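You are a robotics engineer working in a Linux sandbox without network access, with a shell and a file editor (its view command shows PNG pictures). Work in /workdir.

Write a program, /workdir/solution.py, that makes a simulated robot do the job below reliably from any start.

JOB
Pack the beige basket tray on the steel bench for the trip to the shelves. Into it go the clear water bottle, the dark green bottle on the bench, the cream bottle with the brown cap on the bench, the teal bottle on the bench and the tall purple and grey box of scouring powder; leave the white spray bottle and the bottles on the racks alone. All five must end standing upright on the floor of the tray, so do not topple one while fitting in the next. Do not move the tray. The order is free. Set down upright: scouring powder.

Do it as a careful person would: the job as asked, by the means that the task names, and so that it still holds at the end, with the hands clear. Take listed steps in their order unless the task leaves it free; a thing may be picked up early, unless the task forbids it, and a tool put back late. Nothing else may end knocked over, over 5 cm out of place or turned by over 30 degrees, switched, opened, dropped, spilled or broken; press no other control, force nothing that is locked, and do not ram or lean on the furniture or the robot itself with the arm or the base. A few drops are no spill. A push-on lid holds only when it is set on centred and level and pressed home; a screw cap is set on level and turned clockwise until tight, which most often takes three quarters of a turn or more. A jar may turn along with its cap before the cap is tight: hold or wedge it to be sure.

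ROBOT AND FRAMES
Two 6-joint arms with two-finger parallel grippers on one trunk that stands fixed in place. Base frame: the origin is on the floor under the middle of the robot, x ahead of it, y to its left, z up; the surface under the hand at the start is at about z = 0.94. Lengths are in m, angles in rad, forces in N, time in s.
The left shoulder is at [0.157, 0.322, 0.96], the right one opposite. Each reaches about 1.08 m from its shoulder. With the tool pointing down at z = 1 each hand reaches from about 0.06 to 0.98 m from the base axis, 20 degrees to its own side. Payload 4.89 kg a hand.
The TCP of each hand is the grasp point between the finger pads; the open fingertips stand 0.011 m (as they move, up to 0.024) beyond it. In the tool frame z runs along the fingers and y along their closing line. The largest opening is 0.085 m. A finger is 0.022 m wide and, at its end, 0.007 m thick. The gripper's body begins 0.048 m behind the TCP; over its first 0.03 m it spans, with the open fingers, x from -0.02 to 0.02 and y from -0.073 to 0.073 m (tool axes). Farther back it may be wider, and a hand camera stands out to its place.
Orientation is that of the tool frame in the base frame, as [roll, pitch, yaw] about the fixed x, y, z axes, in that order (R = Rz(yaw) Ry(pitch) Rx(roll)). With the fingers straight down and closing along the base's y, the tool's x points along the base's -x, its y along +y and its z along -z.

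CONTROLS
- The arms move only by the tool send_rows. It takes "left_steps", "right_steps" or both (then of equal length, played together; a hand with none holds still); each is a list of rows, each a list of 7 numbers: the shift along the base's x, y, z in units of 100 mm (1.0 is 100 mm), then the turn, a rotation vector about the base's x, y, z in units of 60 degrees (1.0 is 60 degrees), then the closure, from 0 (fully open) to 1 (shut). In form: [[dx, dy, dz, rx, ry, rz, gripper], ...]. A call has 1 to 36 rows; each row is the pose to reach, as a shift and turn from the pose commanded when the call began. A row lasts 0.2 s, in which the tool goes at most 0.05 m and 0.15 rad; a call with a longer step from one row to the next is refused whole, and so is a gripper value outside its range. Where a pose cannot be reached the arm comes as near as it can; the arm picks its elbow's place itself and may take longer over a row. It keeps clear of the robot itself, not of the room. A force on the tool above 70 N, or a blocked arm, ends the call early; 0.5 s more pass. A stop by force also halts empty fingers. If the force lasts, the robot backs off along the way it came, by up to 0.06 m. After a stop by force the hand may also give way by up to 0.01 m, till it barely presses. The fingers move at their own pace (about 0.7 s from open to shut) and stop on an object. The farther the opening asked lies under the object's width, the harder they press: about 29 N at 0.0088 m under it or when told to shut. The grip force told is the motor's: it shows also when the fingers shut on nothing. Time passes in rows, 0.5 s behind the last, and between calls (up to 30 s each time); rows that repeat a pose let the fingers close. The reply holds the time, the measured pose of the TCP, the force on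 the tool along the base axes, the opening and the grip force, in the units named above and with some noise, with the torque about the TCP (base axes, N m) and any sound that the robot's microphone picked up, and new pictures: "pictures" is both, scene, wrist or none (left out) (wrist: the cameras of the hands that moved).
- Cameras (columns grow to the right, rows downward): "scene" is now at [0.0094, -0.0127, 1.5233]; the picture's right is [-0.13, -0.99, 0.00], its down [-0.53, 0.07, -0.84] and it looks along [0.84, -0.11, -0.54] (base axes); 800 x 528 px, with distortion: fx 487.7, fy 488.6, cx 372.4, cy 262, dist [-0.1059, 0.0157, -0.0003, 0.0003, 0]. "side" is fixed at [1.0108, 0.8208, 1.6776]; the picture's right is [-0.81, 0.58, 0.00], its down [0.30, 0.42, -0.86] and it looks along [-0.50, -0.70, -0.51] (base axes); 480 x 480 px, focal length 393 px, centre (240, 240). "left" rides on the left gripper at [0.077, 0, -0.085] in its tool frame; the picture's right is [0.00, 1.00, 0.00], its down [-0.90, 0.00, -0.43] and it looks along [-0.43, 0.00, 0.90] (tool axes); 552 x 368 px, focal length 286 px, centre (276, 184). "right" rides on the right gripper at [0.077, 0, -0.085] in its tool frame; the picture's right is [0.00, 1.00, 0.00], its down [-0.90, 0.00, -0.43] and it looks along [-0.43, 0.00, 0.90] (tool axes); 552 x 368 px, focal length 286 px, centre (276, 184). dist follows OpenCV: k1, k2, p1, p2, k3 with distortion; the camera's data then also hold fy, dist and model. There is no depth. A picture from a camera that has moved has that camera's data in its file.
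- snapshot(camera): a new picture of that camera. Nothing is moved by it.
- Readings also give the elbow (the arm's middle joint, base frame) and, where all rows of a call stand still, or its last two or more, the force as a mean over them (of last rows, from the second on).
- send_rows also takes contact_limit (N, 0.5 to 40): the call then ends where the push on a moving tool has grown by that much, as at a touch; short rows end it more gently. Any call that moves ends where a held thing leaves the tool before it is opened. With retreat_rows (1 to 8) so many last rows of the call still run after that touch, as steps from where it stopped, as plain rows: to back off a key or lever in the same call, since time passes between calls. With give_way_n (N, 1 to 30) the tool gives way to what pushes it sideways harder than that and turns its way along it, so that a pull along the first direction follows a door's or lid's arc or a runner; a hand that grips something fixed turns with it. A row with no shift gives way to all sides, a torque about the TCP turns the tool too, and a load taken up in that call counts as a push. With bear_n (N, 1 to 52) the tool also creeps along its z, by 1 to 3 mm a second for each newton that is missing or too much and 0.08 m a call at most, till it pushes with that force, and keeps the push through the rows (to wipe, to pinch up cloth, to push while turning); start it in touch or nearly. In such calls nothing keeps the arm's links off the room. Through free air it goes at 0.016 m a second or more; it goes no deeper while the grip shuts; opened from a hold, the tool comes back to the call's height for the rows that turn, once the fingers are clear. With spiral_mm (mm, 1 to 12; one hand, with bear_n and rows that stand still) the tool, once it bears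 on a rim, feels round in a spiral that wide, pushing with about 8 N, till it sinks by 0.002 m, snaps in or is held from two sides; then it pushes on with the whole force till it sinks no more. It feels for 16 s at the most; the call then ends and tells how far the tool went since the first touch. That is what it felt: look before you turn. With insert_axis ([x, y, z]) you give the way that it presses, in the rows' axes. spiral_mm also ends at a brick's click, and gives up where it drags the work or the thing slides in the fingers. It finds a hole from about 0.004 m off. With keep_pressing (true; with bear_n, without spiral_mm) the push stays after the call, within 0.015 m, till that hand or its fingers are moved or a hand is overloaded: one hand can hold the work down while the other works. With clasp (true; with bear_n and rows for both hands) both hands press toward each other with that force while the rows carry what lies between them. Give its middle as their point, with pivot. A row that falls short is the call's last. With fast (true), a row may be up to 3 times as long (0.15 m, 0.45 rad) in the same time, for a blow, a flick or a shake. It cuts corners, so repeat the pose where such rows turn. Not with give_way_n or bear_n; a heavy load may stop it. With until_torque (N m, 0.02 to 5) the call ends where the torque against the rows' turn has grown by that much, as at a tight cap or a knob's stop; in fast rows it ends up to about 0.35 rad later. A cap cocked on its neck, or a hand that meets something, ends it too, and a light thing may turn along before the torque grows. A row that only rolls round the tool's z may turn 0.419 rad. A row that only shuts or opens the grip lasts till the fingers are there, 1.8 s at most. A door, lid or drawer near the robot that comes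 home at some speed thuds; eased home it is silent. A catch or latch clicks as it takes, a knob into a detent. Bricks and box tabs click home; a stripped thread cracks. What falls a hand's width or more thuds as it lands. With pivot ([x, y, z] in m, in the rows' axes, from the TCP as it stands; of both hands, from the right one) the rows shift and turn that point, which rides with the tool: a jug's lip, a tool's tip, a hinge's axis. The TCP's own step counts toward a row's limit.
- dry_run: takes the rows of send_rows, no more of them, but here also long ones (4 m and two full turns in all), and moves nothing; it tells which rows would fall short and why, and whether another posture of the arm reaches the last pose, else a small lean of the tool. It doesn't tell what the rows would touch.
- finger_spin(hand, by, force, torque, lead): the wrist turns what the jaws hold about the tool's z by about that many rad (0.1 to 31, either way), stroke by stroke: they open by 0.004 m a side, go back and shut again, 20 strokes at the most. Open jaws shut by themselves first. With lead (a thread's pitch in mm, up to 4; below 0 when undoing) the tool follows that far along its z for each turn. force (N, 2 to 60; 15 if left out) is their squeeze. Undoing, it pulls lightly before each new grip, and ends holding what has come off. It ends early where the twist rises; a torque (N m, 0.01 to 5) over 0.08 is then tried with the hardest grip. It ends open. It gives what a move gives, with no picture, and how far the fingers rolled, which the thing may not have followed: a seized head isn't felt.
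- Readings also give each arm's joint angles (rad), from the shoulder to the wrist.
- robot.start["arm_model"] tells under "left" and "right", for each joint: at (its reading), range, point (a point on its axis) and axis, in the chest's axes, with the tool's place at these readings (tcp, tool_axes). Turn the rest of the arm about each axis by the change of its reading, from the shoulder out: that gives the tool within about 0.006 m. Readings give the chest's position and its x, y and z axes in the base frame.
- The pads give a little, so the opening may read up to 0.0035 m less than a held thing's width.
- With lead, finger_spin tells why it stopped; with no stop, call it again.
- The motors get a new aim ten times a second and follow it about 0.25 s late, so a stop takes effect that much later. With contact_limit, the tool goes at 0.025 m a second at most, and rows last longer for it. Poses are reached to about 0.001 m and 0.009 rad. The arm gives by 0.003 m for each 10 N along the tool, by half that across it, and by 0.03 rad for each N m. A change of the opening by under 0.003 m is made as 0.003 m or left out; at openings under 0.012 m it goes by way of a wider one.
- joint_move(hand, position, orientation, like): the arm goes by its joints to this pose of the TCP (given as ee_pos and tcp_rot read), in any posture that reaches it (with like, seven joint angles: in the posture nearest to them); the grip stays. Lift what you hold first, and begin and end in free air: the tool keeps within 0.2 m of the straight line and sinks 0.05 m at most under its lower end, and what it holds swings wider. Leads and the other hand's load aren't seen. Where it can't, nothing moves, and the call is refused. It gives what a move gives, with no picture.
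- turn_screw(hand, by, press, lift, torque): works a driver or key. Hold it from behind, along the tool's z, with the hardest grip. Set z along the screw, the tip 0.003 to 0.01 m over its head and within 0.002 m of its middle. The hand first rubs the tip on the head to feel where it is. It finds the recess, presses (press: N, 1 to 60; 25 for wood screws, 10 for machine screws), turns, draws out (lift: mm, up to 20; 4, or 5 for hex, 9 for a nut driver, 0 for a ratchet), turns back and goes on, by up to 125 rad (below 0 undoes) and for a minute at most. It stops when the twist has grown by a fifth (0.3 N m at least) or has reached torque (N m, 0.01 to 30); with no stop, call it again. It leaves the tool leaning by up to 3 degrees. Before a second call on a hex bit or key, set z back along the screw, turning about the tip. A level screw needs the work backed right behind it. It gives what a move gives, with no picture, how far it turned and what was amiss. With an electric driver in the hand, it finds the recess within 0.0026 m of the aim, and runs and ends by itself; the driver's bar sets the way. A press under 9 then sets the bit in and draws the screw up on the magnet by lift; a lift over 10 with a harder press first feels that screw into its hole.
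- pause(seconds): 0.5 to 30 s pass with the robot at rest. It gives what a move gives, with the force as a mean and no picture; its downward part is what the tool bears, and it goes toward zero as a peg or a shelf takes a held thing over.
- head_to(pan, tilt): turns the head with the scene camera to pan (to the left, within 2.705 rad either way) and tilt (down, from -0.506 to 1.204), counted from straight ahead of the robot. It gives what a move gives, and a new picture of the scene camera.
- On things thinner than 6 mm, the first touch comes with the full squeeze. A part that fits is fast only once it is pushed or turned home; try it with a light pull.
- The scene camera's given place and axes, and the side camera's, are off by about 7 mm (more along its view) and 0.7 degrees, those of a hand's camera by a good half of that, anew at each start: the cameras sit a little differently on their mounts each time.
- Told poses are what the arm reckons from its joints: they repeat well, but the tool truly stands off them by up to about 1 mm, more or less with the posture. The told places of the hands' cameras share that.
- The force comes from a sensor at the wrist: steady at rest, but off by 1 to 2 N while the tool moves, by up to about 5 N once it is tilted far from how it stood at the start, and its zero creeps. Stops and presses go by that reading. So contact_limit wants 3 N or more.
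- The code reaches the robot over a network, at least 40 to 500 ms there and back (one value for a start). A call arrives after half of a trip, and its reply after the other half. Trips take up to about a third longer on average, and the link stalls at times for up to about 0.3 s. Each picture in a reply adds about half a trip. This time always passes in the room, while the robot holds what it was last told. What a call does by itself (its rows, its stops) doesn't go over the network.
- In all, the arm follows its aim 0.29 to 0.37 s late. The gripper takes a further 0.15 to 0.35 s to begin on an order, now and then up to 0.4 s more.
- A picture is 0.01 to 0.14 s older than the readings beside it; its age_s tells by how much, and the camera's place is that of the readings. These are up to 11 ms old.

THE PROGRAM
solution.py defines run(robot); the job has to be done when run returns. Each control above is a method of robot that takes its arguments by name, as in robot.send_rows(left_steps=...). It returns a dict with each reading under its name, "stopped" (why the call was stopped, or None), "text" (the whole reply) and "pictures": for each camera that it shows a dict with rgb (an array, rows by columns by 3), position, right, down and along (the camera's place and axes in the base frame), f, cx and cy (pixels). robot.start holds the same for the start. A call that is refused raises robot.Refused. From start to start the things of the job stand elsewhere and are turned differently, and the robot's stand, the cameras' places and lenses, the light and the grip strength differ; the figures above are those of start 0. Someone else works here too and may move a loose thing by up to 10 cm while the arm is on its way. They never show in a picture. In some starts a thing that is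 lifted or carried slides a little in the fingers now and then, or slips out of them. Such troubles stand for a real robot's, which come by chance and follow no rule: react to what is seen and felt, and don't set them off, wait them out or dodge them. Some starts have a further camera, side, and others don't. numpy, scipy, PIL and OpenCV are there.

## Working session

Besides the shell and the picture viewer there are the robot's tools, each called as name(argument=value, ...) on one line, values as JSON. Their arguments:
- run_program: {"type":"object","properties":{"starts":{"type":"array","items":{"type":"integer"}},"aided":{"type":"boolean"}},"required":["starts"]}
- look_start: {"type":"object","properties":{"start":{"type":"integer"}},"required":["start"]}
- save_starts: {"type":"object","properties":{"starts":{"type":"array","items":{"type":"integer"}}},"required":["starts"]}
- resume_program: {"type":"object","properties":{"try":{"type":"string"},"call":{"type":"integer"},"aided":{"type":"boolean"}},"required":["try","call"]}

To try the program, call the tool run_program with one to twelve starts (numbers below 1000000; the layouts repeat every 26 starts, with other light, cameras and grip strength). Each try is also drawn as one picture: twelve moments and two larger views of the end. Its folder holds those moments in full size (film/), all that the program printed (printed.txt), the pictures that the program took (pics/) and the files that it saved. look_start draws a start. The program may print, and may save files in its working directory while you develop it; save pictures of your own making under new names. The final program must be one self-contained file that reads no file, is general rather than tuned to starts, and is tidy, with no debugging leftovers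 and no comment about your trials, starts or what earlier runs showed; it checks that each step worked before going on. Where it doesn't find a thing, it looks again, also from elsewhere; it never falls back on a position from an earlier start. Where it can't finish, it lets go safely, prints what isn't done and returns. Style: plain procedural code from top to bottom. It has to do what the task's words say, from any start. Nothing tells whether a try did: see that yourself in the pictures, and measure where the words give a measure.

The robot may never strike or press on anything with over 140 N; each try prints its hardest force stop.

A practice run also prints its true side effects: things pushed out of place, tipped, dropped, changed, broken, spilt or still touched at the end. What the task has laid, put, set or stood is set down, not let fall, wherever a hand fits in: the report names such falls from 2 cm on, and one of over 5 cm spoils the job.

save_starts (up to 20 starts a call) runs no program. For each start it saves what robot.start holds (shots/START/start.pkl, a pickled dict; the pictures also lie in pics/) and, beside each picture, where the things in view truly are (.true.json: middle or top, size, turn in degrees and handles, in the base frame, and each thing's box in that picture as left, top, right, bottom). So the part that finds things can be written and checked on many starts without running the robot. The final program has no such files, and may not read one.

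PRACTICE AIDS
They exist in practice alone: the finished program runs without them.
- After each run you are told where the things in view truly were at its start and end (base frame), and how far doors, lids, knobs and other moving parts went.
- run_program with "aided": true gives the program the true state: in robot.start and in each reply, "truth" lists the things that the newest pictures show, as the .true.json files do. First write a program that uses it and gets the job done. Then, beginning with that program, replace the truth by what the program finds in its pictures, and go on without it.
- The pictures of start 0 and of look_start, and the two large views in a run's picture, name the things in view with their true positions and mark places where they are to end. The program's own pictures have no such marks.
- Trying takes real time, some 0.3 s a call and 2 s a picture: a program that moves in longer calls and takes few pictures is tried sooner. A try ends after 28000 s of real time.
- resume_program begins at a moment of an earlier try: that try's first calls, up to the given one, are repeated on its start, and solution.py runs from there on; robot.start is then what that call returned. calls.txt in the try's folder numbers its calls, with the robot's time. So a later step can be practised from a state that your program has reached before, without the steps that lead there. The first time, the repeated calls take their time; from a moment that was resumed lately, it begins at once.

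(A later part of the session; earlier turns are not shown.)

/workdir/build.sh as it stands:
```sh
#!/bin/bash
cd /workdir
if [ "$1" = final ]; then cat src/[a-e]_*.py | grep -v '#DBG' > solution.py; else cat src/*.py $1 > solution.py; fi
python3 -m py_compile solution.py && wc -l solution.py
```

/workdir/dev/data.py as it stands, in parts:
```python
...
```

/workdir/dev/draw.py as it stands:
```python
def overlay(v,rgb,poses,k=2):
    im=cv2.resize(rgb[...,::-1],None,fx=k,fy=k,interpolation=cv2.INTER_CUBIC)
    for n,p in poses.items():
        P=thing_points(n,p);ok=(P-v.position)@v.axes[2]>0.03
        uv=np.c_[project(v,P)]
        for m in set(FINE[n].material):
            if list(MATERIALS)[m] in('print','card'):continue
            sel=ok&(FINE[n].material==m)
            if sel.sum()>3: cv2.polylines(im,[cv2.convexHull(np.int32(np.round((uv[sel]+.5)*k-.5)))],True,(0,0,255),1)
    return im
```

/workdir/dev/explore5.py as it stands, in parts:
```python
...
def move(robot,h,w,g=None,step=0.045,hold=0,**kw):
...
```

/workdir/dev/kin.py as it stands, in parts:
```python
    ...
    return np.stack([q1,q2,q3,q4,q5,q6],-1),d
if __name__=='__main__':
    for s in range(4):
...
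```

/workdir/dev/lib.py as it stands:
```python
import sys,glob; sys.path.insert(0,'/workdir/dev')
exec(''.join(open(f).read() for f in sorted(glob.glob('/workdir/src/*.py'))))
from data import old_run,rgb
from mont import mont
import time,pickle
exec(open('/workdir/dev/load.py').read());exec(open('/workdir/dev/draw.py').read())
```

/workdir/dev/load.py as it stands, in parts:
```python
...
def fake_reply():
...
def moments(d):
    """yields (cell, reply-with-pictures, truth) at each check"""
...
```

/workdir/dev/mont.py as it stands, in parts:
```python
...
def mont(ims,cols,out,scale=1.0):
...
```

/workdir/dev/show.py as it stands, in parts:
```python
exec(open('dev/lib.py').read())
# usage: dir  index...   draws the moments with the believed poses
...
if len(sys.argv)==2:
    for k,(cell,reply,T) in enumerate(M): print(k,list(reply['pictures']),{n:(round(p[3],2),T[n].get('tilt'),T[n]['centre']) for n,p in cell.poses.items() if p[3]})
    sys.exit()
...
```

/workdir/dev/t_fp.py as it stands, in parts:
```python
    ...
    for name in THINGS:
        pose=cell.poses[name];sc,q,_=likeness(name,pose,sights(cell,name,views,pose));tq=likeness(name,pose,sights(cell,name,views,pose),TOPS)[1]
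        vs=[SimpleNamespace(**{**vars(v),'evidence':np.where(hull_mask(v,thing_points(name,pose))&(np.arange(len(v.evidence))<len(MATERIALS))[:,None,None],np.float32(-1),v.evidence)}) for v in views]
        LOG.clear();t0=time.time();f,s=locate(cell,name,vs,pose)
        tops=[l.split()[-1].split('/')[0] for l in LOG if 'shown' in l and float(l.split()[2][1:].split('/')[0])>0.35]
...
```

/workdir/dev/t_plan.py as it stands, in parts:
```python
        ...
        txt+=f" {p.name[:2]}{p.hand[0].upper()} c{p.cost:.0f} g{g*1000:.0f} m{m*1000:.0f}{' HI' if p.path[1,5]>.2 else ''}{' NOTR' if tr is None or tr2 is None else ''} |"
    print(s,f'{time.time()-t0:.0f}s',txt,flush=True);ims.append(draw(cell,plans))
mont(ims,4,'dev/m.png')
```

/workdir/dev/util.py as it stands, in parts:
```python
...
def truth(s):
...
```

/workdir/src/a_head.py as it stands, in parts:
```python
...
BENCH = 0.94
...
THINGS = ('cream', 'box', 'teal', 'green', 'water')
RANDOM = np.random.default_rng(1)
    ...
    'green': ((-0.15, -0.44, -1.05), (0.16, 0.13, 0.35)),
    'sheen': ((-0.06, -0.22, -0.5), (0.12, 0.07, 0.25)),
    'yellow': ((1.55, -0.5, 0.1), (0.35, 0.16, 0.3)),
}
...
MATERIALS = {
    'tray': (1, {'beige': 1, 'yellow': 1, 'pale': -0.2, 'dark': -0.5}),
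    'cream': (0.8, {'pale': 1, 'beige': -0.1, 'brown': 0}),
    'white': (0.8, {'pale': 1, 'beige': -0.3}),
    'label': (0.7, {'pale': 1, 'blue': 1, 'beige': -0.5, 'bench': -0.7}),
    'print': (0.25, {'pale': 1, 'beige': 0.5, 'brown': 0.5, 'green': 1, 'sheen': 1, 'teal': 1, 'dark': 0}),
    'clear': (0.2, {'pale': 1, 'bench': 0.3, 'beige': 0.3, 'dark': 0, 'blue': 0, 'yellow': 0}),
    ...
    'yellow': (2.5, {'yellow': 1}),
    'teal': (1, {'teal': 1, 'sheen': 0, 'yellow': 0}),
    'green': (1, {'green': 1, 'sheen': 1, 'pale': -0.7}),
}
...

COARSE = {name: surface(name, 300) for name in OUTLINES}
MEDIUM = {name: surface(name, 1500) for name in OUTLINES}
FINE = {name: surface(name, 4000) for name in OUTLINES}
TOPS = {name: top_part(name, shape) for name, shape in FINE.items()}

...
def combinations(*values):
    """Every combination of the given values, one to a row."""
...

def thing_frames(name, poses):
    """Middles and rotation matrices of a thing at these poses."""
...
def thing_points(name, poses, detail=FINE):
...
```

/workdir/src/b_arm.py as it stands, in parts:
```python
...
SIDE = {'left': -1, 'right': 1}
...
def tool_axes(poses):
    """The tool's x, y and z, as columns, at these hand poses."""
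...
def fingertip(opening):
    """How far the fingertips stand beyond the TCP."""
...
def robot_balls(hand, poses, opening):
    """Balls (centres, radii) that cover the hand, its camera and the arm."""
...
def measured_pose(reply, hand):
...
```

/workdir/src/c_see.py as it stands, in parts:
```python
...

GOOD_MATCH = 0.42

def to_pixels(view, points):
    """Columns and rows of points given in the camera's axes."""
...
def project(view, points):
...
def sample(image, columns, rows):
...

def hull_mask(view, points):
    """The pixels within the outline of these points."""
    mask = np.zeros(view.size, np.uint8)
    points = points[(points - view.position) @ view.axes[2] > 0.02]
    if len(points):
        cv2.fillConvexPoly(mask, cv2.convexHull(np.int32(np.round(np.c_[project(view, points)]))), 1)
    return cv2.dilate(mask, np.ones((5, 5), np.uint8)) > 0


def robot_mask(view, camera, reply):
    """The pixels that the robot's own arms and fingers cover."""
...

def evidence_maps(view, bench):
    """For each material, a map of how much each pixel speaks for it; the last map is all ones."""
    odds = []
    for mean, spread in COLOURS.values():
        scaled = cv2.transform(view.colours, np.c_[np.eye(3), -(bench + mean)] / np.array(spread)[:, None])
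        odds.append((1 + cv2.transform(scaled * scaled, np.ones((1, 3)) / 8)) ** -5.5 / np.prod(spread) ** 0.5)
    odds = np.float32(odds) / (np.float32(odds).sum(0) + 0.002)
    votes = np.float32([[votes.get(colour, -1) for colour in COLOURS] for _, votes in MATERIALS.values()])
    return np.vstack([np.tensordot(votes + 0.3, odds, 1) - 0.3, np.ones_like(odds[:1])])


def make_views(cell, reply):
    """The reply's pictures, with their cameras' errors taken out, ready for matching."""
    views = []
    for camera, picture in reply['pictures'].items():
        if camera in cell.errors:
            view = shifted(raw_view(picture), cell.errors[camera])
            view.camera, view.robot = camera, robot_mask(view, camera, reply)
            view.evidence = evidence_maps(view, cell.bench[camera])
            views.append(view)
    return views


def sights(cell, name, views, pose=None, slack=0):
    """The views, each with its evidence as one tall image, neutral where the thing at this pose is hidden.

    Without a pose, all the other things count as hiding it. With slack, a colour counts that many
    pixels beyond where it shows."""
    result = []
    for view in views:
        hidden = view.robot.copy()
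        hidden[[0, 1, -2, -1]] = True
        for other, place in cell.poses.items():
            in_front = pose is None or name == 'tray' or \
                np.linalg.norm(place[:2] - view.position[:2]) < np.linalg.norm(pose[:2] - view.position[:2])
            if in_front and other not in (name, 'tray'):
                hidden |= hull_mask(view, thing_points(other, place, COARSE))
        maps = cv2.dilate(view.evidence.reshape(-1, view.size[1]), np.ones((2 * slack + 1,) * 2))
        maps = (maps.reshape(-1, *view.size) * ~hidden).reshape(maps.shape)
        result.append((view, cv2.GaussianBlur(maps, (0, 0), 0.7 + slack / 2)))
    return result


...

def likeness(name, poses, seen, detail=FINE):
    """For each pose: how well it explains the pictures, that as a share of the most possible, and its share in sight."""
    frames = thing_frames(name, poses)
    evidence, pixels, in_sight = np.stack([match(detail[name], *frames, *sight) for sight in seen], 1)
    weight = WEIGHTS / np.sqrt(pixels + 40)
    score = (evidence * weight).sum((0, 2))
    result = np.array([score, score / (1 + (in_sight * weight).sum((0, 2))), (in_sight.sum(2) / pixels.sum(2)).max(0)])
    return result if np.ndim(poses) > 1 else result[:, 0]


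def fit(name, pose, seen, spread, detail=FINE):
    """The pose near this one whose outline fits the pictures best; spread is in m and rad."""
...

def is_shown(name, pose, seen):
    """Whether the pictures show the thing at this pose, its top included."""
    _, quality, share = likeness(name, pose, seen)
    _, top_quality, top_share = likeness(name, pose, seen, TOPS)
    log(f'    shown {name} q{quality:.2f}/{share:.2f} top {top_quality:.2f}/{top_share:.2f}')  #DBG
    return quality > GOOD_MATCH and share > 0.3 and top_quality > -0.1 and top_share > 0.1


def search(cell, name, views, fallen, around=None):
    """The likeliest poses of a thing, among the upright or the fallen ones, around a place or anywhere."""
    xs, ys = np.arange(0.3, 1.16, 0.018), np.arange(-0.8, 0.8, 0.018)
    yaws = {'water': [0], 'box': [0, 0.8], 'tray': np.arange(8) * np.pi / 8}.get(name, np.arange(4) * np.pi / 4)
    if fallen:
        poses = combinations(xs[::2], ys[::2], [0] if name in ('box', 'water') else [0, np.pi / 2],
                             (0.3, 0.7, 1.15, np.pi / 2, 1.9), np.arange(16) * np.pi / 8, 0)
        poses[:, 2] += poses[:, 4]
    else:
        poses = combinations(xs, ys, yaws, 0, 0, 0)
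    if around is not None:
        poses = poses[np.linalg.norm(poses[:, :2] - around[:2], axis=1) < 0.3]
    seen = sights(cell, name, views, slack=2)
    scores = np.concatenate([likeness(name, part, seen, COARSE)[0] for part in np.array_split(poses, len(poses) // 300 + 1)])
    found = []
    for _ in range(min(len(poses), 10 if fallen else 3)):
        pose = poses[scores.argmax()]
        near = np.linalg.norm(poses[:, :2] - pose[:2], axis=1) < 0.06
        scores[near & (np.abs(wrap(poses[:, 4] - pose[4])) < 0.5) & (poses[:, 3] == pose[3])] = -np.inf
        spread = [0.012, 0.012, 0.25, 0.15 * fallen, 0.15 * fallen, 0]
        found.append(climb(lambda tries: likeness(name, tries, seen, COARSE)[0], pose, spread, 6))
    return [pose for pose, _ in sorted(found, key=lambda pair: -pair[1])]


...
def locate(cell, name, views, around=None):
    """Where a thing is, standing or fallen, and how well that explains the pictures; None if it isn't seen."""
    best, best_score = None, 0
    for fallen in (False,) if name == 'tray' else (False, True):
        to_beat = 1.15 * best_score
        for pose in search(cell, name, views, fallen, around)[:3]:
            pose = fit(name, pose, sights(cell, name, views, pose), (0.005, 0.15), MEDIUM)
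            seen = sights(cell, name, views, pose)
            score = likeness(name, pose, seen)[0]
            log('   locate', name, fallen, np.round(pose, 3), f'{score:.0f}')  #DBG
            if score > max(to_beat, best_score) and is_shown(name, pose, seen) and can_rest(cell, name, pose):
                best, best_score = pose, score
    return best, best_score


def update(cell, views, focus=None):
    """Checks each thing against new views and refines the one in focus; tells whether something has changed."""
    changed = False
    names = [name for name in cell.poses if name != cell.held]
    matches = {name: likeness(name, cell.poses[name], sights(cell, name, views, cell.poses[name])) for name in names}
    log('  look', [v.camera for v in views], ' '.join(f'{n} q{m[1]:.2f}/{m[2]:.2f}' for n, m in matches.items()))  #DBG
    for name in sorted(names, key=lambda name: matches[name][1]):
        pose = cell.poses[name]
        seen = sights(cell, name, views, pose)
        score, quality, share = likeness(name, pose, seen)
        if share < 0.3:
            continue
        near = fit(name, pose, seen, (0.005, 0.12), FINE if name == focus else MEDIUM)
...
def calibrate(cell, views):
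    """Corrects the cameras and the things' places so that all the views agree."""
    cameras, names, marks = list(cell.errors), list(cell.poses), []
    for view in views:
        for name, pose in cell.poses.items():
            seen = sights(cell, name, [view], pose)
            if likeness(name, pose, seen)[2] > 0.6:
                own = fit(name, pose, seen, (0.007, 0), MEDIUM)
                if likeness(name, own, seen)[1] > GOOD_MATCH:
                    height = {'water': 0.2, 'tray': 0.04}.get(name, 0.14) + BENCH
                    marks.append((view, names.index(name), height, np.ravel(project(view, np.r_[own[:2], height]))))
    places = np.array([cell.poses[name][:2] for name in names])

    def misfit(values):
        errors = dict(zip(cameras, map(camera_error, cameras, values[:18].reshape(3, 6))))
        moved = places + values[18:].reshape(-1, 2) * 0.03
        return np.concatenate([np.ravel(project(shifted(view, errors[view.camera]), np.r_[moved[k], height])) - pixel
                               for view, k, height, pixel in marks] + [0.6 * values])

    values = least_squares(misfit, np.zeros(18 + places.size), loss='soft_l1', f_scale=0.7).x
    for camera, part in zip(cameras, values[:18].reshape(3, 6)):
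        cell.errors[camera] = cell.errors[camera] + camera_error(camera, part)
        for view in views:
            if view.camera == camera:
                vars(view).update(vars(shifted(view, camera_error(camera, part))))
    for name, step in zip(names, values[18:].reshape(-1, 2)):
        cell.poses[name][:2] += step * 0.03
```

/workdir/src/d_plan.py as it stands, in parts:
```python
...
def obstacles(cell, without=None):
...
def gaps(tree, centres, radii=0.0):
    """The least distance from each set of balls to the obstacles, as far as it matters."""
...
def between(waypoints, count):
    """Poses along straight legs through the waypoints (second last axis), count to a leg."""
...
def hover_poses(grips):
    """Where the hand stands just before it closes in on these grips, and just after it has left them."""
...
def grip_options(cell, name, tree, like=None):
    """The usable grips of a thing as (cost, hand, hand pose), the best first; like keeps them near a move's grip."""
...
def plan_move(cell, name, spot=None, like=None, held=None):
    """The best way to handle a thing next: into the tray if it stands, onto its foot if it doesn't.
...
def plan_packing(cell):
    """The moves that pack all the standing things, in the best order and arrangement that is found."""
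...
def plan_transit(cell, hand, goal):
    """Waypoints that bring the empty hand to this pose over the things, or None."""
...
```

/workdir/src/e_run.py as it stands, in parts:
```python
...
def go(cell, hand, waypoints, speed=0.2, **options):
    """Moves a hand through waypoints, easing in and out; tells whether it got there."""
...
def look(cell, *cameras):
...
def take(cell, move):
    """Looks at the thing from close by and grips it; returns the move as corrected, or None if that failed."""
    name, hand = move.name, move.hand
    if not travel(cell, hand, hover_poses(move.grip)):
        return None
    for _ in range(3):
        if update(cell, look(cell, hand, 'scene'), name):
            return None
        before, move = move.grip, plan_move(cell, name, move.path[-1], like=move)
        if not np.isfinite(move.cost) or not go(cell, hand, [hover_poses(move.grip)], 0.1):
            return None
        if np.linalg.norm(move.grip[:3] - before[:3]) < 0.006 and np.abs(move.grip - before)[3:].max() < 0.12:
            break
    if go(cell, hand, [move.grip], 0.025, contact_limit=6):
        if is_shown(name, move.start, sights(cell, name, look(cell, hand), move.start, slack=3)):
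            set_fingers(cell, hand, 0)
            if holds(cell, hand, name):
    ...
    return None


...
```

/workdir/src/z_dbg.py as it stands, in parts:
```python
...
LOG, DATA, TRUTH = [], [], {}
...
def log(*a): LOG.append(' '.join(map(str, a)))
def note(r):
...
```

View /workdir/dev/m.png

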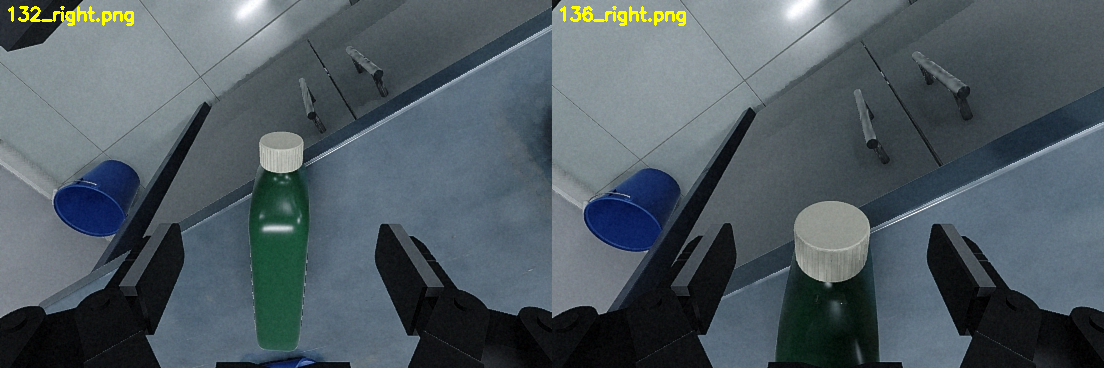

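```bash
cd /workdir && cat > dev/ed.py <<'EOF'
def sub(p,a,b,new):
    s=open(p).read(); i=s.index(a); j=s.index(b,i+1) if b else len(s)
    open(p,'w').write(s[:i]+new+s[j:])
def rep(p,a,b):
    s=open(p).read(); assert a in s,a; open(p,'w').write(s.replace(a,b))
A,B,C,D,E,Z=['/workdir/src/'+n+'.py' for n in 'a_head b_arm c_see d_plan e_run z_dbg'.split()]
EOF
python3 - <<'EOF'
exec(open('dev/ed.py').read())
rep(A,'''COARSE = {''','''def pieces(name, shape):
    """Overlapping groups of a thing's points, each nearly convex: rings from foot to top, or stretches of the tray's wall."""
    order, count = np.arange(len(shape.points)), 6
    if name == 'tray':
        order, count = np.argsort(np.arctan2(shape.points[:, 1], shape.points[:, 0])), 30
        order = order[np.abs(shape.normals[order, 2]) < 0.6]
        order = np.r_[order, order[:len(order) // count]]
    groups = np.array_split(order, 3 * count + 1)
    return [np.concatenate(groups[k:k + 4]) for k in range(0, 3 * count, 3)]


COARSE = {''')
rep(A,"TOPS = {","PIECES = {name: pieces(name, shape) for name, shape in FINE.items()}\nTOPS = {")
sub(C,"def hull_mask(","def evidence_maps(",'''def paint(image, view, points, value):
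    """Fills the outline of these points in an image."""
    points = points[(points - view.position) @ view.axes[2] > 0.02]
    if len(points):
        cv2.fillConvexPoly(image, cv2.convexHull(np.int32(np.round(np.c_[project(view, points)]))), float(value))


def open_depths(view, camera, reply):
    """How far each pixel sees: far, or nothing where the robot's own arms and fingers cover it."""
    depths = np.full(view.size, 9, np.float32)
    depths[0] = depths[-1] = 0
    for hand in SIDE:
        pose, opening = measured_pose(reply, hand), reply[hand + '_width']
        if hand == camera:
            tip, half = fingertip(opening), opening / 2
            pad = np.vstack([combinations((-0.011, 0.011), (half, half + 0.009), tip),
                             combinations((-0.012, 0.014), (half, half + 0.024), tip - 0.045)])
            link = combinations((-0.018, 0.018), (half - 0.003, half + 0.03, 0.09), (tip - 0.047, -0.065))
            for part in (pad, link, pad * (1, -1, 1), link * (1, -1, 1)):
                paint(depths, view, part @ tool_axes(pose).T + pose[:3], 0)
            continue
        centres, radii = robot_balls(hand, pose, opening)
        centres = (centres - view.position) @ view.axes.T
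        for column, row, depth, radius in zip(*to_pixels(view, centres), centres[:, 2], radii):
            if depth > radius:
                cv2.circle(depths, (int(column), int(row)), int(1.25 * view.fx * (radius + 0.003) / depth), 0, -1)
    return depths


''')
rep(C,"for each material, a map","for each material, a map") if 0 else None
rep(C,'''"""For each material, a map of how much each pixel speaks for it; the last map is all ones."""''','''"""For each material a map of how much each pixel speaks for it, all in one tall image."""''')
rep(C,"    return np.vstack([np.tensordot(votes + 0.3, odds, 1) - 0.3, np.ones_like(odds[:1])])","    return cv2.GaussianBlur(np.vstack(np.tensordot(votes + 0.3, odds, 1) - 0.3), (0, 0), 0.7)")
rep(C,"view.camera, view.robot = camera, robot_mask(view, camera, reply)","view.camera, view.depths = camera, open_depths(view, camera, reply)")
sub(C,"def sights(","def likeness(",'''def sights(cell, name, views, slack=0, apart=False):
    """The views, each with its evidence and with how far each pixel sees before it meets another thing.

    With slack, a colour counts that many pixels beyond where it shows. With apart, what shows
    where another thing stands never counts, even in front of it."""
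    points = {other: thing_points(other, pose) for other, pose in cell.poses.items() if other != name}
    parts = [(other, points[other][piece]) for other in points for piece in PIECES[other]]
    result = []
    for view in views:
        depths = np.full(view.size, 9, np.float32)
        ranges = [0 if other != 'tray' and (apart or name == 'tray') else (part.mean(0) - view.position) @ view.axes[2]
                  for other, part in parts]
        for k in np.argsort(ranges)[::-1]:
            paint(depths, view, parts[k][1], ranges[k])
        maps = view.evidence
        if slack:
            maps = cv2.GaussianBlur(cv2.dilate(maps, np.ones((2 * slack + 1,) * 2)), (0, 0), 0.5 + slack / 2)
        result.append((view, maps, cv2.erode(np.minimum(depths, view.depths), np.ones((5, 5)))))
    return result


def match(shape, middles, turns, view, maps, depths):
    """For each placing of a shape and each material: the evidence under it, its pixels, and those in sight."""
    turns = np.float32(view.axes @ turns).transpose(0, 2, 1)
    points = shape.points @ turns + np.float32((middles - view.position) @ view.axes.T)[:, None]
    facing = np.maximum(-np.einsum('kij,kij->ki', shape.normals @ turns, points), 0)
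    pixels = facing * shape.area * view.fx ** 2 / np.maximum(points[..., 2], 0.05) ** 3
    columns, rows = to_pixels(view, points)
    in_sight = pixels * (sample(depths, columns, rows) > np.maximum(points[..., 2], 0.02))
    evidence = sample(maps, columns, rows + np.float32(shape.material * view.size[0]))
    return np.array([evidence * in_sight, pixels, in_sight]) @ np.eye(len(MATERIALS), dtype=np.float32)[shape.material]


''')
sub(C,"def is_shown(","def search(",'''def is_shown(name, pose, seen):
    """Whether the pictures show the thing at this pose, its top included."""
    _, quality, share = likeness(name, pose, seen)
    _, top_qualities, top_shares = np.transpose([likeness(name, pose, [sight], TOPS) for sight in seen])
    top_shown = ((top_qualities + 1) / 2 * top_shares).max()
    log(f'    shown {name} q{quality:.2f}/{share:.2f} top {top_shown:.2f}')  #DBG
    return quality > GOOD_MATCH and share > 0.25 and top_shown > 0.3


''')
rep(C,"seen = sights(cell, name, views, slack=2)","seen = sights(cell, name, views, slack=2, apart=True)")
sub(C,"    best, best_score = None, 0","            log('   locate'",'''    best, best_score, seen = None, 0, sights(cell, name, views)
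    for fallen in (False,) if name == 'tray' else (False, True):
        to_beat = 1.15 * best_score
        for pose in search(cell, name, views, fallen, around)[:3]:
            pose = fit(name, pose, seen, (0.005, 0.15), MEDIUM)
            score = likeness(name, pose, seen)[0]
''')
rep(C,"sights(cell, name, views, cell.poses[name])","sights(cell, name, views)")
rep(C,"sights(cell, name, views, pose)","sights(cell, name, views)")
rep(C,"sights(cell, name, [view], pose)","sights(cell, name, [view])")
rep(E,"sights(cell, name, views, pose)","sights(cell, name, views)")
rep(E,"look(cell, hand), move.start, slack=3)","look(cell, hand), slack=3)")
EOF
cat > dev/t_loc.py <<'EOF'
exec(open('dev/lib.py').read())
# re-locate every truly fallen thing in the first park look where it shows up
for d in sys.argv[1:]:
    done={}
    for cell,reply,T in moments(d):
        if len(reply['pictures'])<3: continue
        for n in THINGS:
            t=T[n]
            if t.get('tilt',0)>5 and (n not in done or np.linalg.norm(np.subtract(done[n],t['centre']))>0.01):
                done[n]=t['centre'];cell.poses.pop(n,None);views=make_views(cell,reply);LOG.clear()
                f,s=locate(cell,n,views,np.r_[t['centre'][:2]]+RANDOM.normal(0,0.07,2))
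                print(d[-3:],n,t['centre'],t['tilt'],'->',None if f is None else (np.round((thing_frames(n,f)[0][0]-t['centre'])*1000),round(np.degrees(f[3])),round(s)),[l.split(None,2)[2] for l in LOG if 'shown' in l][-2:],flush=True)
                if f is not None: cell.poses[n]=f
EOF
export OMP_NUM_THREADS=1 OPENBLAS_NUM_THREADS=1; time python3 dev/t_loc.py runs/011_*
```

```text
130 teal [0.69, -0.188, 0.967] 92 -> (array([ 0.,  3., -2.]), 91, 50) ['q0.42/0.95 top 0.83', 'q0.42/0.95 top 0.87']
130 teal [0.722, -0.165, 0.967] 92 -> (array([ 4.,  2., -1.]), 90, 67) ['q0.42/1.00 top 0.87', 'q0.42/1.00 top 0.87']
130 green [0.681, -0.272, 1.003] 81 -> (array([ 4.,  2., -4.]), 78, 77) ['q0.70/1.00 top 0.86']
131 green [0.498, -0.552, 0.963] 90 -> (array([-1.,  0.,  1.]), 91, 104) ['q0.76/1.00 top 0.88']
131 water [0.451, 0.421, 0.972] 90 -> None ['q0.28/0.99 top 0.53', 'q0.38/0.99 top 0.64']
132 teal [0.71, -0.328, 0.964] 92 -> (array([ 1., -3.,  2.]), 90, 47) ['q0.59/0.99 top 0.76', 'q0.59/0.99 top 0.76']
132 teal [0.805, -0.082, 0.964] 92 -> None ['q0.38/0.96 top 0.74', 'q0.24/0.78 top 0.02']
133 teal [0.631, -0.11, 0.967] 92 -> (array([ 2.,  2., -2.]), 91, 80) ['q0.51/0.99 top 0.75', 'q0.51/0.99 top 0.75']
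133 green [0.628, -0.172, 0.996] 78 -> (array([ 2.,  4., -1.]), 77, 76) ['q0.63/0.93 top 0.78', 'q0.63/0.93 top 0.78']
134 cream [1.014, -0.108, 0.966] 91 -> (array([-4.,  2.,  2.]), 92, 66) ['q0.01/1.00 top 0.02', 'q0.49/1.00 top 0.44']
135 teal [0.822, 0.033, 0.964] 92 -> (array([-4., -3.,  2.]), 92, 50) ['q0.50/0.86 top 0.85', 'q0.50/0.86 top 0.85']
135 green [0.465, -0.361, 0.982] 91 -> (array([-3., -1.,  3.]), 91, 157) ['q0.75/1.00 top 0.92', 'q0.75/1.00 top 0.92']
real	0m53.272s
user	0m53.817s
sys	0m2.064s
```

```bash
cd /workdir && cat > dev/t_mat2.py <<'EOF'
exec(open('dev/lib.py').read())
ims=[];np.set_printoptions(precision=2,suppress=True)
for d,name,x in [a.split(':') for a in sys.argv[1:]]:
    for cell,reply,T in moments(d):
        if len(reply['pictures'])==3 and T[name].get('tilt',0)>5 and abs(T[name]['centre'][0]-float(x))<0.005: break
    views=make_views(cell,reply);GOOD_MATCH=0.1;pose,_=locate(cell,name,views,np.array(T[name]['centre']));cell.poses[name]=pose
    for v,sight in zip(views,sights(cell,name,views)):
        e,p,s=match(FINE[name],*thing_frames(name,pose),*sight)[:,0]
        print(d[-3:],v.camera,{m:(round(float(e[k]/(s[k]+1)),2),int(s[k])) for k,m in enumerate(MATERIALS) if p[k]>0})
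        u,w=np.ravel(project(v,np.r_[pose[:2],.97])).astype(int)
        im=cv2.copyMakeBorder(overlay(v,reply['pictures'][v.camera]['rgb'],{name:pose},3),300,300,300,300,0)
        if 0<u<v.size[1] and 0<w<v.size[0]: ims.append(im[3*w+170:3*w+430,3*u+130:3*u+470])
mont(ims,3,'dev/m.png')
EOF
python3 dev/t_mat2.py runs/011_start130:teal:0.69 runs/011_start131:water:0.451 runs/011_start132:teal:0.805
```

```text
130 scene {'print': (0.85, 984), 'yellow': (0.68, 40), 'teal': (0.32, 1742)}
130 left {'print': (0.0, 0), 'yellow': (0.0, 0), 'teal': (-0.86, 38)}
130 right {'print': (0.85, 855), 'yellow': (0.9, 91), 'teal': (0.1, 1316)}
131 scene {'label': (0.21, 1526), 'clear': (0.39, 2526), 'yellow': (0.0, 0)}
131 left {'label': (0.41, 1031), 'clear': (0.34, 2778), 'yellow': (0.83, 164)}
131 right {'label': (0.3, 461), 'clear': (0.51, 1121), 'yellow': (0.2, 104)}
132 scene {'print': (0.81, 457), 'yellow': (0.0, 0), 'teal': (-0.02, 326)}
132 left {'print': (0.0, 0), 'yellow': (0.68, 54), 'teal': (-0.16, 16)}
132 right {'print': (0.82, 567), 'yellow': (0.25, 58), 'teal': (0.32, 919)}
```

View /workdir/dev/m.png

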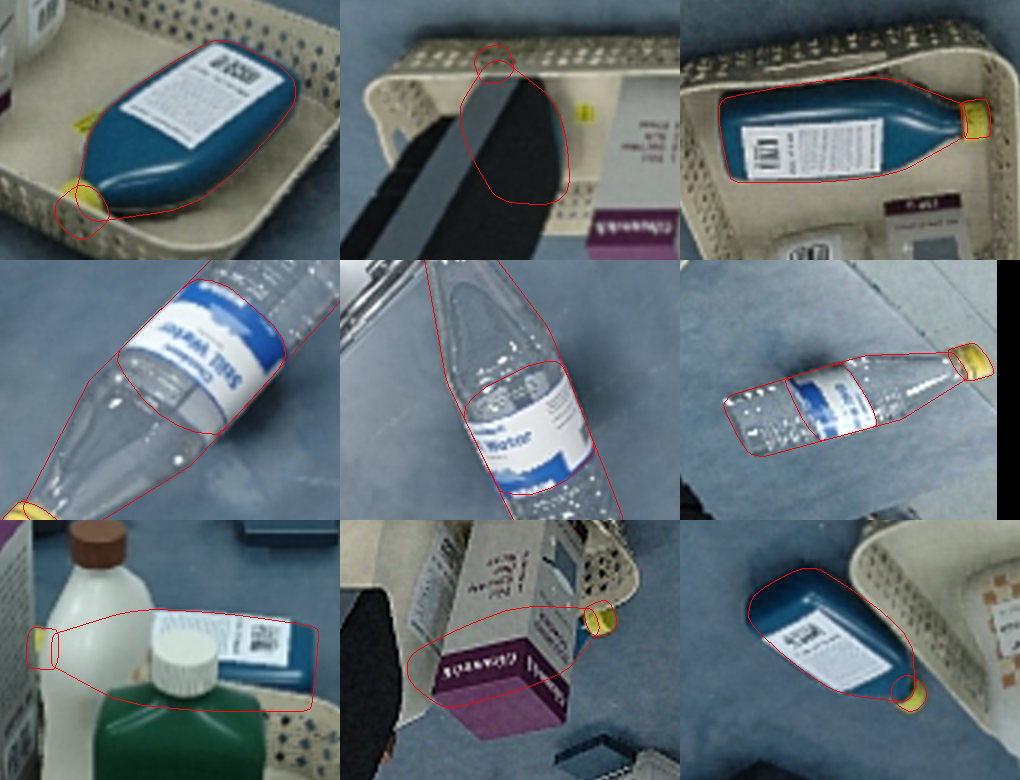

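```bash
cd /workdir && python3 - <<'EOF'
exec(open('dev/ed.py').read())
rep(A,"    'sheen': ((-0.06, -0.22, -0.5), (0.12, 0.07, 0.25)),\n","    'glossy teal': ((-0.5, -0.17, -0.4), (0.18, 0.06, 0.25)),\n    'glossy green': ((-0.06, -0.22, -0.5), (0.12, 0.07, 0.25)),\n")
rep(A,"{'green': 1, 'sheen': 1, 'pale': -0.7}","{'green': 1, 'glossy green': 1, 'pale': -0.7}")
rep(A,"{'teal': 1, 'sheen': 0, 'yellow': 0}","{'teal': 1, 'glossy teal': 1, 'glossy green': 0, 'yellow': 0}")
rep(A,"'green': 1, 'sheen': 1, 'teal': 1, 'dark': 0})","'dark': 0, 'green': 1, 'teal': 1, 'glossy green': 1,\n                     'glossy teal': 1})")
rep(C,"GOOD_MATCH = 0.42","GOOD_MATCH = 0.3")
s=open('dev/t_fp.py').read()
s=s.replace("sights(cell,name,views,pose)","sights(cell,name,views)").replace("np.where(hull_mask(v,thing_points(name,pose))&(np.arange(len(v.evidence))<len(MATERIALS))[:,None,None],np.float32(-1),v.evidence)","np.where(np.tile(hm(v,thing_points(name,pose)),(len(MATERIALS),1)),np.float32(-1),v.evidence)").replace(">0.35",">0.25")
s=s.replace("for d in","def hm(v,P):\n    m=np.zeros(v.size,'u1');paint(m,v,P,1);return cv2.dilate(m,np.ones((7,7)))>0\nfor d in",1).replace("locate(cell,name,vs,pose)","locate(cell,name,vs,pose if d[-1] in '02468' else None)")
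open('dev/t_fp.py','w').write(s)
EOF
cat > dev/t_fall.py <<'EOF'
exec(open('dev/lib.py').read())
from util import truth
def topple(cell,name,foot,rng):
    """pose after falling over from the upright pose foot"""
    tree=obstacles(cell,name);k=rng.integers(4)
    if name=='water': h=rng.uniform(0,7)
    elif name=='box' or rng.random()<0.15: h=foot[2]+k*np.pi/2
    else: h=foot[2]+np.pi/2+np.pi*(k%2)
    d=np.array([np.cos(h),np.sin(h)]);slide=rng.uniform(-0.03,0.06);last=None
    for lean in np.linspace(0.2,np.pi/2,30):
        p=np.r_[foot[:2]+d*(0.11*np.sin(lean)+0.03*(1-np.cos(lean))+slide*lean/1.57),foot[2],lean,h,0]
        if gaps(tree,thing_points(name,p,MEDIUM))<0.004: break
        last=p
    return last
def scenario(seed):
    rng=np.random.default_rng(seed)
    cell=SimpleNamespace(poses={n:np.r_[t,0,0,0] for n,t in truth(seed%26).items()},failures=[],placed=set())
    P=plan_packing(cell);k=rng.integers(len(P))
    for p in P[:k]: cell.poses[p.name]=p.path[-1];cell.placed.add(p.name)
    p=P[k]
    for _ in range(50):
        foot=p.start.copy() if rng.random()<0.5 else between(p.path[1:4],20)[rng.integers(41)].copy();foot[5]=0
        if gaps(obstacles(cell,p.name),thing_points(p.name,foot,MEDIUM))<0.004:
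            foot[:2]+=rng.normal(0,0.04,2)
            if gaps(obstacles(cell,p.name),thing_points(p.name,foot,MEDIUM))<0.004: continue
        f=topple(cell,p.name,foot,rng)
        if f is not None and f[3]>0.3 and f[0]>0.38: cell.poses[p.name]=f;return cell,p.name
    return scenario(seed+26*1000)
if __name__=='__main__' and sys.argv[1]=='make':
    pickle.dump([scenario(s) for s in range(104)],open('dev/falls.pkl','wb'));sys.exit()
S=pickle.load(open('dev/falls.pkl','rb'));ims=[];bad=[];costs=[]
col={'box':(160,0,160),'cream':(60,120,200),'teal':(160,140,0),'green':(0,120,0),'water':(255,80,0),'tray':(0,0,0)}
t0=time.time()
for i,(cell,name) in enumerate(S):
    if len(sys.argv)>2 and str(i) not in sys.argv[2:]: continue
    cell.reply=fake_reply();m=plan_move(cell,name);why=''
    if np.isfinite(m.cost) and plan_transit(cell,m.hand,hover_poses(m.grip)) is None: why='transit'
    if not np.isfinite(m.cost): why='raise' if grip_options(cell,name,obstacles(cell,name)) else 'grip'
    costs.append(m.cost)
    if why:
        bad.append((i,name,why))
        im=np.full((200,300,3),255,'u1');px=lambda p:np.int32(np.c_[150-p[...,1]*200,250-p[...,0]*200])
        for n,p in cell.poses.items():
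            (cv2.fillConvexPoly(im,cv2.convexHull(px(thing_points(n,p))),col[n]) if n==name else cv2.polylines(im,[cv2.convexHull(px(thing_points(n,p)))],True,col[n],1))
        cv2.circle(im,tuple(px(thing_points(name,cell.poses[name])[-1:])[0]),3,(0,0,255),-1)
        cv2.putText(im,f'{i} {name} {why} lean {cell.poses[name][3]:.2f}',(3,14),0,.45,(0,0,0));ims.append(im)
print(len(bad),bad,'costs',np.percentile([c for c in costs if np.isfinite(c)],[50,75,90,100]).round(1),f'{time.time()-t0:.0f}s')
if ims: mont(ims[:24],4,'dev/m.png')
EOF
export OMP_NUM_THREADS=1 OPENBLAS_NUM_THREADS=1; (python3 dev/t_fall.py make && python3 dev/t_fall.py test) > /tmp/fall.txt 2>&1 &
cd /workdir; export OMP_NUM_THREADS=1 OPENBLAS_NUM_THREADS=1; python3 dev/t_loc.py runs/011_start13[012] | cut -c1-150;  python3 dev/t_fp.py runs/010_start{107,110,116,119,121} runs/009_start8 2>&1 | cut -c1-260; wait; cat /tmp/fall.txt
```

```text
130 teal [0.69, -0.188, 0.967] 92 -> (array([ 1.,  2., -2.]), 91, 61) ['q0.51/0.95 top 0.81', 'q0.51/0.95 top 0.87']
130 teal [0.722, -0.165, 0.967] 92 -> (array([ 3.,  2., -1.]), 91, 77) ['q0.48/1.00 top 0.87']
130 green [0.681, -0.272, 1.003] 81 -> (array([ 4.,  1., -4.]), 78, 75) ['q0.68/1.00 top 0.86']
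131 green [0.498, -0.552, 0.963] 90 -> (array([-1.,  1.,  1.]), 90, 101) ['q0.74/1.00 top 0.89', 'q0.74/1.00 top 0.88']
131 water [0.451, 0.421, 0.972] 90 -> (array([-3.,  2.,  1.]), 89, 48) ['q0.27/0.99 top 0.54', 'q0.37/0.99 top 0.62']
132 teal [0.71, -0.328, 0.964] 92 -> (array([ 2., -2.,  1.]), 91, 54) ['q0.67/0.99 top 0.76', 'q0.67/0.99 top 0.75']
132 teal [0.805, -0.082, 0.964] 92 -> (array([-1., -2.,  2.]), 93, 35) ['q0.47/0.97 top 0.75']
107  cream 129 q0.71 t0.62 [ 0.02 0.02 0.02] box 196 q0.81 t0.88 [ 0.02 0.02 0.02 0.02] teal 112 q0.78 t0.78 [ ] green 114 q0.77 t0.74 [ ] water 156 q0.74 t0.86 [FP54 0.00 0.00 0.00 0.77] 7.4s
110  cream 114 q0.65 t0.36 [ 0.02] box 240 q0.81 t0.88 [ 0.01 0.00 0.01 0.02 0.02] teal 160 q0.76 t0.82 [ ] green 118 q0.73 t0.83 [ 0.86 0.82 0.82] water 105 q0.76 t0.92 [ 0.00 0.00 0.00] 2.3s
116  cream 112 q0.62 t0.26 [ 0.02 0.02 0.01] box 142 q0.75 t0.80 [ 0.02 0.02 0.02 0.03 0.03 0.03] teal 148 q0.81 t0.86 [ ] green 85 q0.61 t0.72 [ 0.82 0.86 0.85] water 109 q0.76 t0.85 [ 0.00 0.00 0.00 0.00 0.00] 2.4s
119  cream 135 q0.67 t0.45 [ 0.02 0.02 0.01 0.01 0.01] box 171 q0.78 t0.23 [ 0.01 0.01 0.01 0.02 0.03 0.02] teal 168 q0.84 t0.90 [ ] green 188 q0.78 t0.80 [ ] water 74 q0.70 t0.87 [FP46 0.00 0.87 0.85 0.85] 6.0s
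121  cream 113 q0.65 t0.42 [ 0.02 0.02 0.01 0.03] box 172 q0.72 t0.11 [ 0.02 0.02 0.01 0.02 0.02 0.03] teal 144 q0.72 t0.80 [ ] green 91 q0.68 t0.80 [ 0.91] water 121 q0.79 t0.90 [FP55 0.02 0.00 0.86] 5.5s
rt8  cream 141 q0.71 t0.53 [ 0.02 0.02 0.02] box 266 q0.80 t0.77 [ 0.00 0.00 0.00 0.02] teal 183 q0.87 t0.91 [ ] green 186 q0.77 t0.76 [ 0.84 0.87 0.88] water 122 q0.78 t0.90 [ 0.00 0.00 0.00] 2.2s
55 [(0, np.str_('water'), 'transit'), (1, np.str_('teal'), 'grip'), (2, np.str_('water'), 'transit'), (4, np.str_('green'), 'raise'), (6, np.str_('teal'), 'grip'), (8, np.str_('green'), 'raise'), (9, np.str_('teal'), 'raise'), (11, np.str_('cream'), 'grip'), (12, np.str_('green'), 'grip'), (14, np.str_('cream'), 'grip'), (15, np.str_('water'), 'raise'), (18, np.str_('water'), 'transit'), (20, np.str_('water'), 'transit'), (21, np.str_('box'), 'grip'), (22, np.str_('green'), 'grip'), (23, np.str_('cream'), 'transit'), (25, np.str_('teal'), 'transit'), (26, np.str_('water'), 'transit'), (27, np.str_('cream'), 'raise'), (28, np.str_('green'), 'grip'), (30, np.str_('cream'), 'raise'), (31, np.str_('teal'), 'grip'), (34, np.str_('cream'), 'raise'), (35, np.str_('cream'), 'raise'), (36, np.str_('box'), 'grip'), (38, np.str_('box'), 'grip'), (39, np.str_('water'), 'transit'), (40, np.str_('teal'), 'grip'), (42, np.str_('cream'), 'grip'), (43, np.str_('teal'), 'grip'), (46, np.str_('teal'), 'raise'), (47, np.str_('cream'), 'transit'), (49, np.str_('cream'), 'transit'), (54, np.str_('box'), 'grip'), (56, np.str_('box'), 'grip'), (57, np.str_('cream'), 'grip'), (59, np.str_('green'), 'grip'), (61, np.str_('teal'), 'grip'), (62, np.str_('teal'), 'grip'), (63, np.str_('teal'), 'grip'), (69, np.str_('cream'), 'grip'), (70, np.str_('green'), 'transit'), (77, np.str_('cream'), 'raise'), (79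, np.str_('cream'), 'grip'), (80, np.str_('water'), 'raise'), (81, np.str_('cream'), 'raise'), (87, np.str_('green'), 'transit'), (89, np.str_('water'), 'raise'), (91, np.str_('green'), 'transit'), (92, np.str_('teal'), 'transit'), (95, np.str_('teal'), 'grip'), (96, np.str_('water'), 'transit'), (97, np.str_('cream'), 'grip'), (100, np.str_('green'), 'transit'), (101, np.str_('box'), 'transit')] costs [ 4.1  7.4 11.6 37.2] 47s
```

View /workdir/dev/m.png

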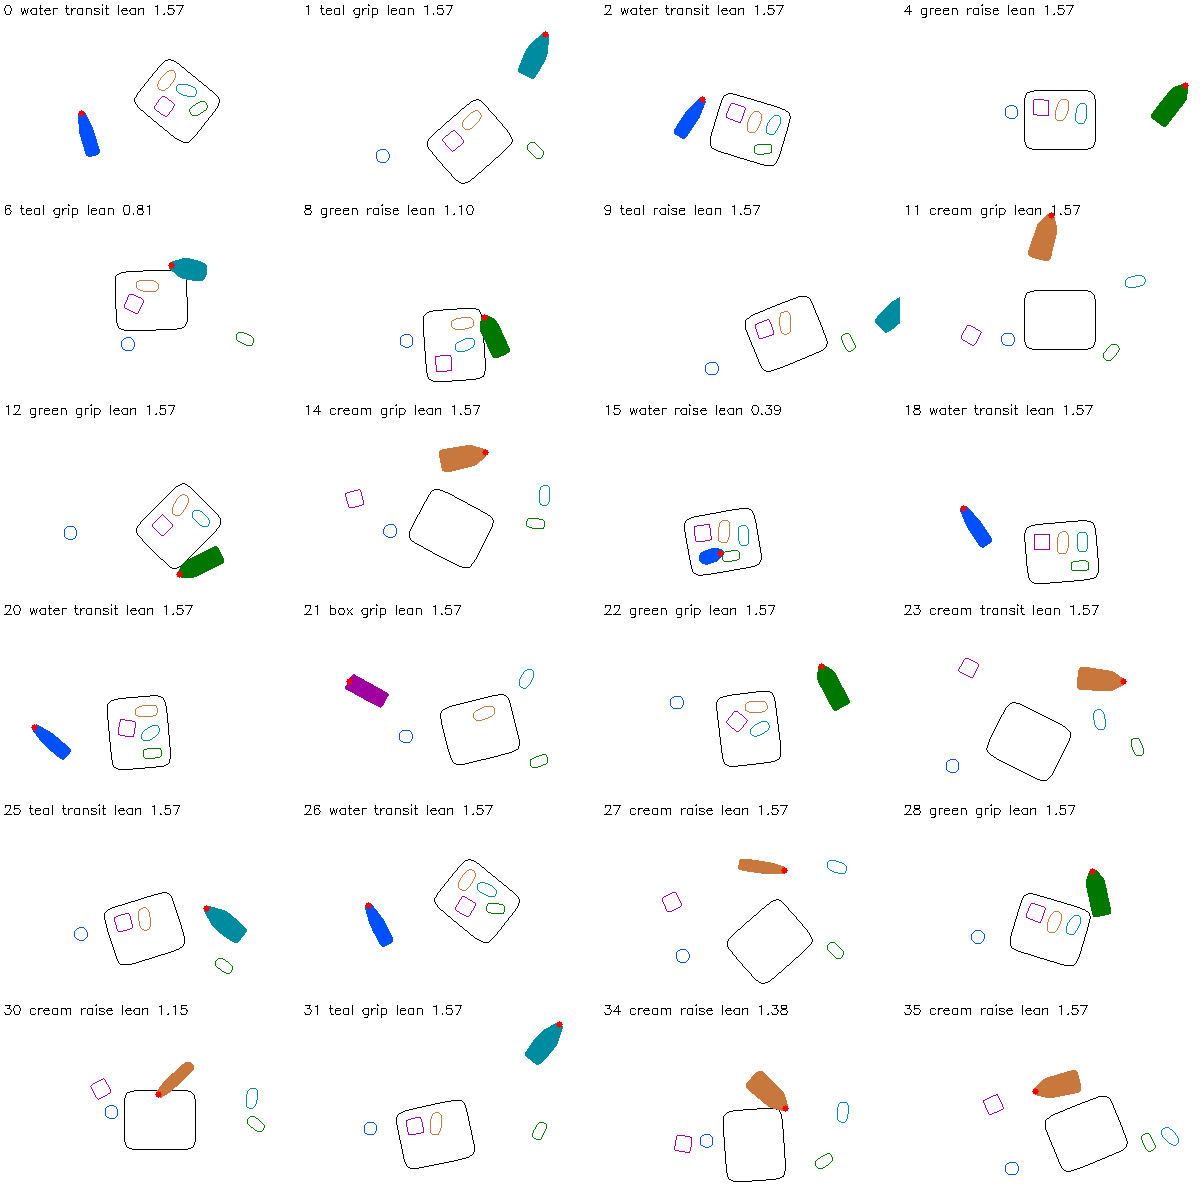

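```bash
cd /workdir && grep -E "22[0-9]\.[0-9]" runs/011_start131/calls.txt | cut -c1-100 | head -3; grep -E "^MOVE water|t=|handled" runs/011_start131/log.txt | awk '/^MOVE water/{n++} n==2' | head -6 | cut -c1-120; grep -B3 "t=220.2" runs/011_start131/log.txt | grep -v t= | head; grep -E " 215\.[0-9]" runs/011_start132/calls.txt | cut -c1-100
cat > dev/h_pivot.py <<'EOF'


def run(robot):
    cell = SimpleNamespace(robot=robot, reply=robot.start, closure={h: 1.0 for h in SIDE})
    hand = min(SIDE, key=lambda h: robot.start[h + '_width'])
    here = measured_pose(cell.reply, hand)
    cap = here[:3] + 0.0095 * tool_axes(here)[:, 2]
    note(robot.snapshot(camera='scene')); note(robot.snapshot(camera=hand))
    name = max((n for n in THINGS if n in TRUTH), key=lambda n: TRUTH[n].get('tilt', 0))
    d = cap[:2] - TRUTH[name]['centre'][:2]; heading = np.arctan2(d[1], d[0]); d /= np.linalg.norm(d)
    L, r = (0.207, 0.028) if name == 'water' else (0.216, 0.022)
    foot = cap[:2] - d * L
    def at(lean, extra=0):
        p = np.r_[foot + d * (L * np.sin(lean) - r * np.cos(lean)), BENCH + L * np.cos(lean) + r * np.sin(lean) + extra]
        return np.r_[p - 0.0095 * tool_axes(here)[:, 2], here[3:]]
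    last = 1.57
    for lean, extra in ((1.2, 0), (0.9, 0), (0.7, 0), (0.5, 0), (0.3, 0), (0.1, 0), (0.1, 0.03)):
        go(cell, hand, [at(l, extra) for l in np.linspace(last, lean, 4)[1:]], 0.06); last = lean
        note(robot.snapshot(camera='scene')); t = TRUTH[name]
        print(name, f'want {np.degrees(lean):.0f} got', t.get('tilt'), t['foot_top_z'], cell.reply[hand + '_width'], cell.reply[hand + '_force'], cell.reply[hand + '_moment'])
EOF
./build.sh dev/h_pivot.py
```

```text
96 220.2 s send_rows
97 224.7 s send_rows
98 228.9 s send_rows
MOVE water left c3.9 [ 0.356  0.454  0.985 -0.327 -0.   ] [0.492 0.365 3.21  0.    3.715 0.   ]
    t=344.6 left n=12 [0.357 0.454 1.09 ] [ 0  0  0  0 -2] w=0.0848 F=[0.5, -0.1, 0.0] 
    t=347.3 left n=3 [0.357 0.452 1.088] [ 0 -1  0 -4  0] w=0.0848 F=[0.7, 0.1, 0.2] 
    t=352.8 left n=24 [0.357 0.453 0.982] [0 1 0 5 0] w=0.0848 F=[0.5, 0.2, 0.0] 
    t=355.5 left n=0 [0.357 0.452 0.982]  w=0.0312 F=[0.2, -0.4, 0.3] 
    t=360.4 left n=21 [0.41  0.404 1.124] [ 0  0  0 -1  4] w=0.0312 F=[-1.8, 0.9, -0.5] 
    shown green q0.80/0.37 top 0.82/1.00
93 215.4 s send_rows
1182 solution.py
```

```bash
cd /workdir && grep -E " 355\.[0-9]" runs/011_start131/calls.txt | cut -c1-100
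```

```text
164 355.5 s send_rows
```

resume_program(try="runs/011_start131", call=96, aided=true)

```text
start 131: the program ran to its end; ended at 235 s after 16 calls; force stops 0; side effects: spare floor cleaner/cap is still touched; spare floor cleaner does not stay where it was left; picture: runs/012_start131/film.png
truly, at the start (base frame, m): scouring powder box middle [0.74, 0.391, 1.04], turned -65.0 degrees; beige tray top [0.541, -0.099, 0.943], turned -49.0 degrees; tile cleaner bottle middle [0.933, 0.081, 1.051], turned 82.0 degrees; toilet cleaner bottle middle [0.915, -0.434, 1.051], turned -109.0 degrees; floor cleaner bottle middle [0.498, -0.427, 1.051], turned -135.0 degrees; water bottle middle [0.47, 0.336, 1.046], turned -127.0 degrees; lid middle [0.47, 0.336, 1.15], turned -127.0 degrees; bottle cap middle [0.498, -0.427, 1.156], turned -135.0 degrees; basket tray middle [0.541, -0.099, 0.978], turned -49.0 degrees
truly, at the end (base frame, m): scouring powder box middle [0.547, -0.016, 1.043], turned -50.0 degrees; beige tray top [0.541, -0.099, 0.943], turned -49.0 degrees; tile cleaner bottle middle [0.645, -0.109, 1.054], turned 137.0 degrees; toilet cleaner bottle middle [0.587, -0.197, 1.054], turned -130.0 degrees; floor cleaner bottle middle [0.401, -0.426, 1.092], turned -143.0 degrees; water bottle middle [0.47, 0.336, 1.046], turned -127.0 degrees; bottle cap middle [0.428, -0.461, 1.187], turned -143.0 degrees; bottle cap middle [0.587, -0.197, 1.159], turned -130.0 degrees; lid middle [0.47, 0.336, 1.15], turned -127.0 degrees; bottle cap middle [0.645, -0.109, 1.159], turned 137.0 degrees
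truly, parts that move: price checker switch turns from 8 (shut) to -8 (open) degrees: 8 at the start, 8 to 8 on the way, 8 at the end; print key slides from 0 (shut) to 3 (open) mm: -0 at the start, -0 to -0 on the way, -0 at the end; top drawer unit drawer slides from 0 (shut) to 465 (open) mm: 0 at the start, 0 to 0 on the way, 0 at the end; printer lid turns from 0 (shut) to 100 (open) degrees: -0 at the start, -0 to -0 on the way, -0 at the end
green want 69 got 69 [0.938, 1.06] 0.0324 [-1.7, 0.6, -3.9] [-0.46, -0.53, -0.04]
green want 52 got 51 [0.937, 1.112] 0.0324 [-0.5, 0.7, -4.3] [-0.45, -0.33, 0.0]
green want 40 got 39 [0.936, 1.138] 0.0324 [-0.7, 0.5, -4.3] [-0.34, -0.36, -0.04]
green want 29 got 28 [0.937, 1.156] 0.0324 [-0.9, 1.2, -4.3] [-0.56, -0.43, 0.03]
green want 17 got 26 [0.949, 1.169] 0.0324 [-1.0, 0.5, -5.4] [-0.42, -0.38, 0.01]
green want 6 got 26 [0.952, 1.172] 0.0324 [-0.4, 0.6, -5.3] [-0.41, -0.32, 0.02]
green want 6 got 25 [0.982, 1.203] 0.0324 [-0.3, 0.4, -4.9] [-0.4, -0.31, 0.0]
```

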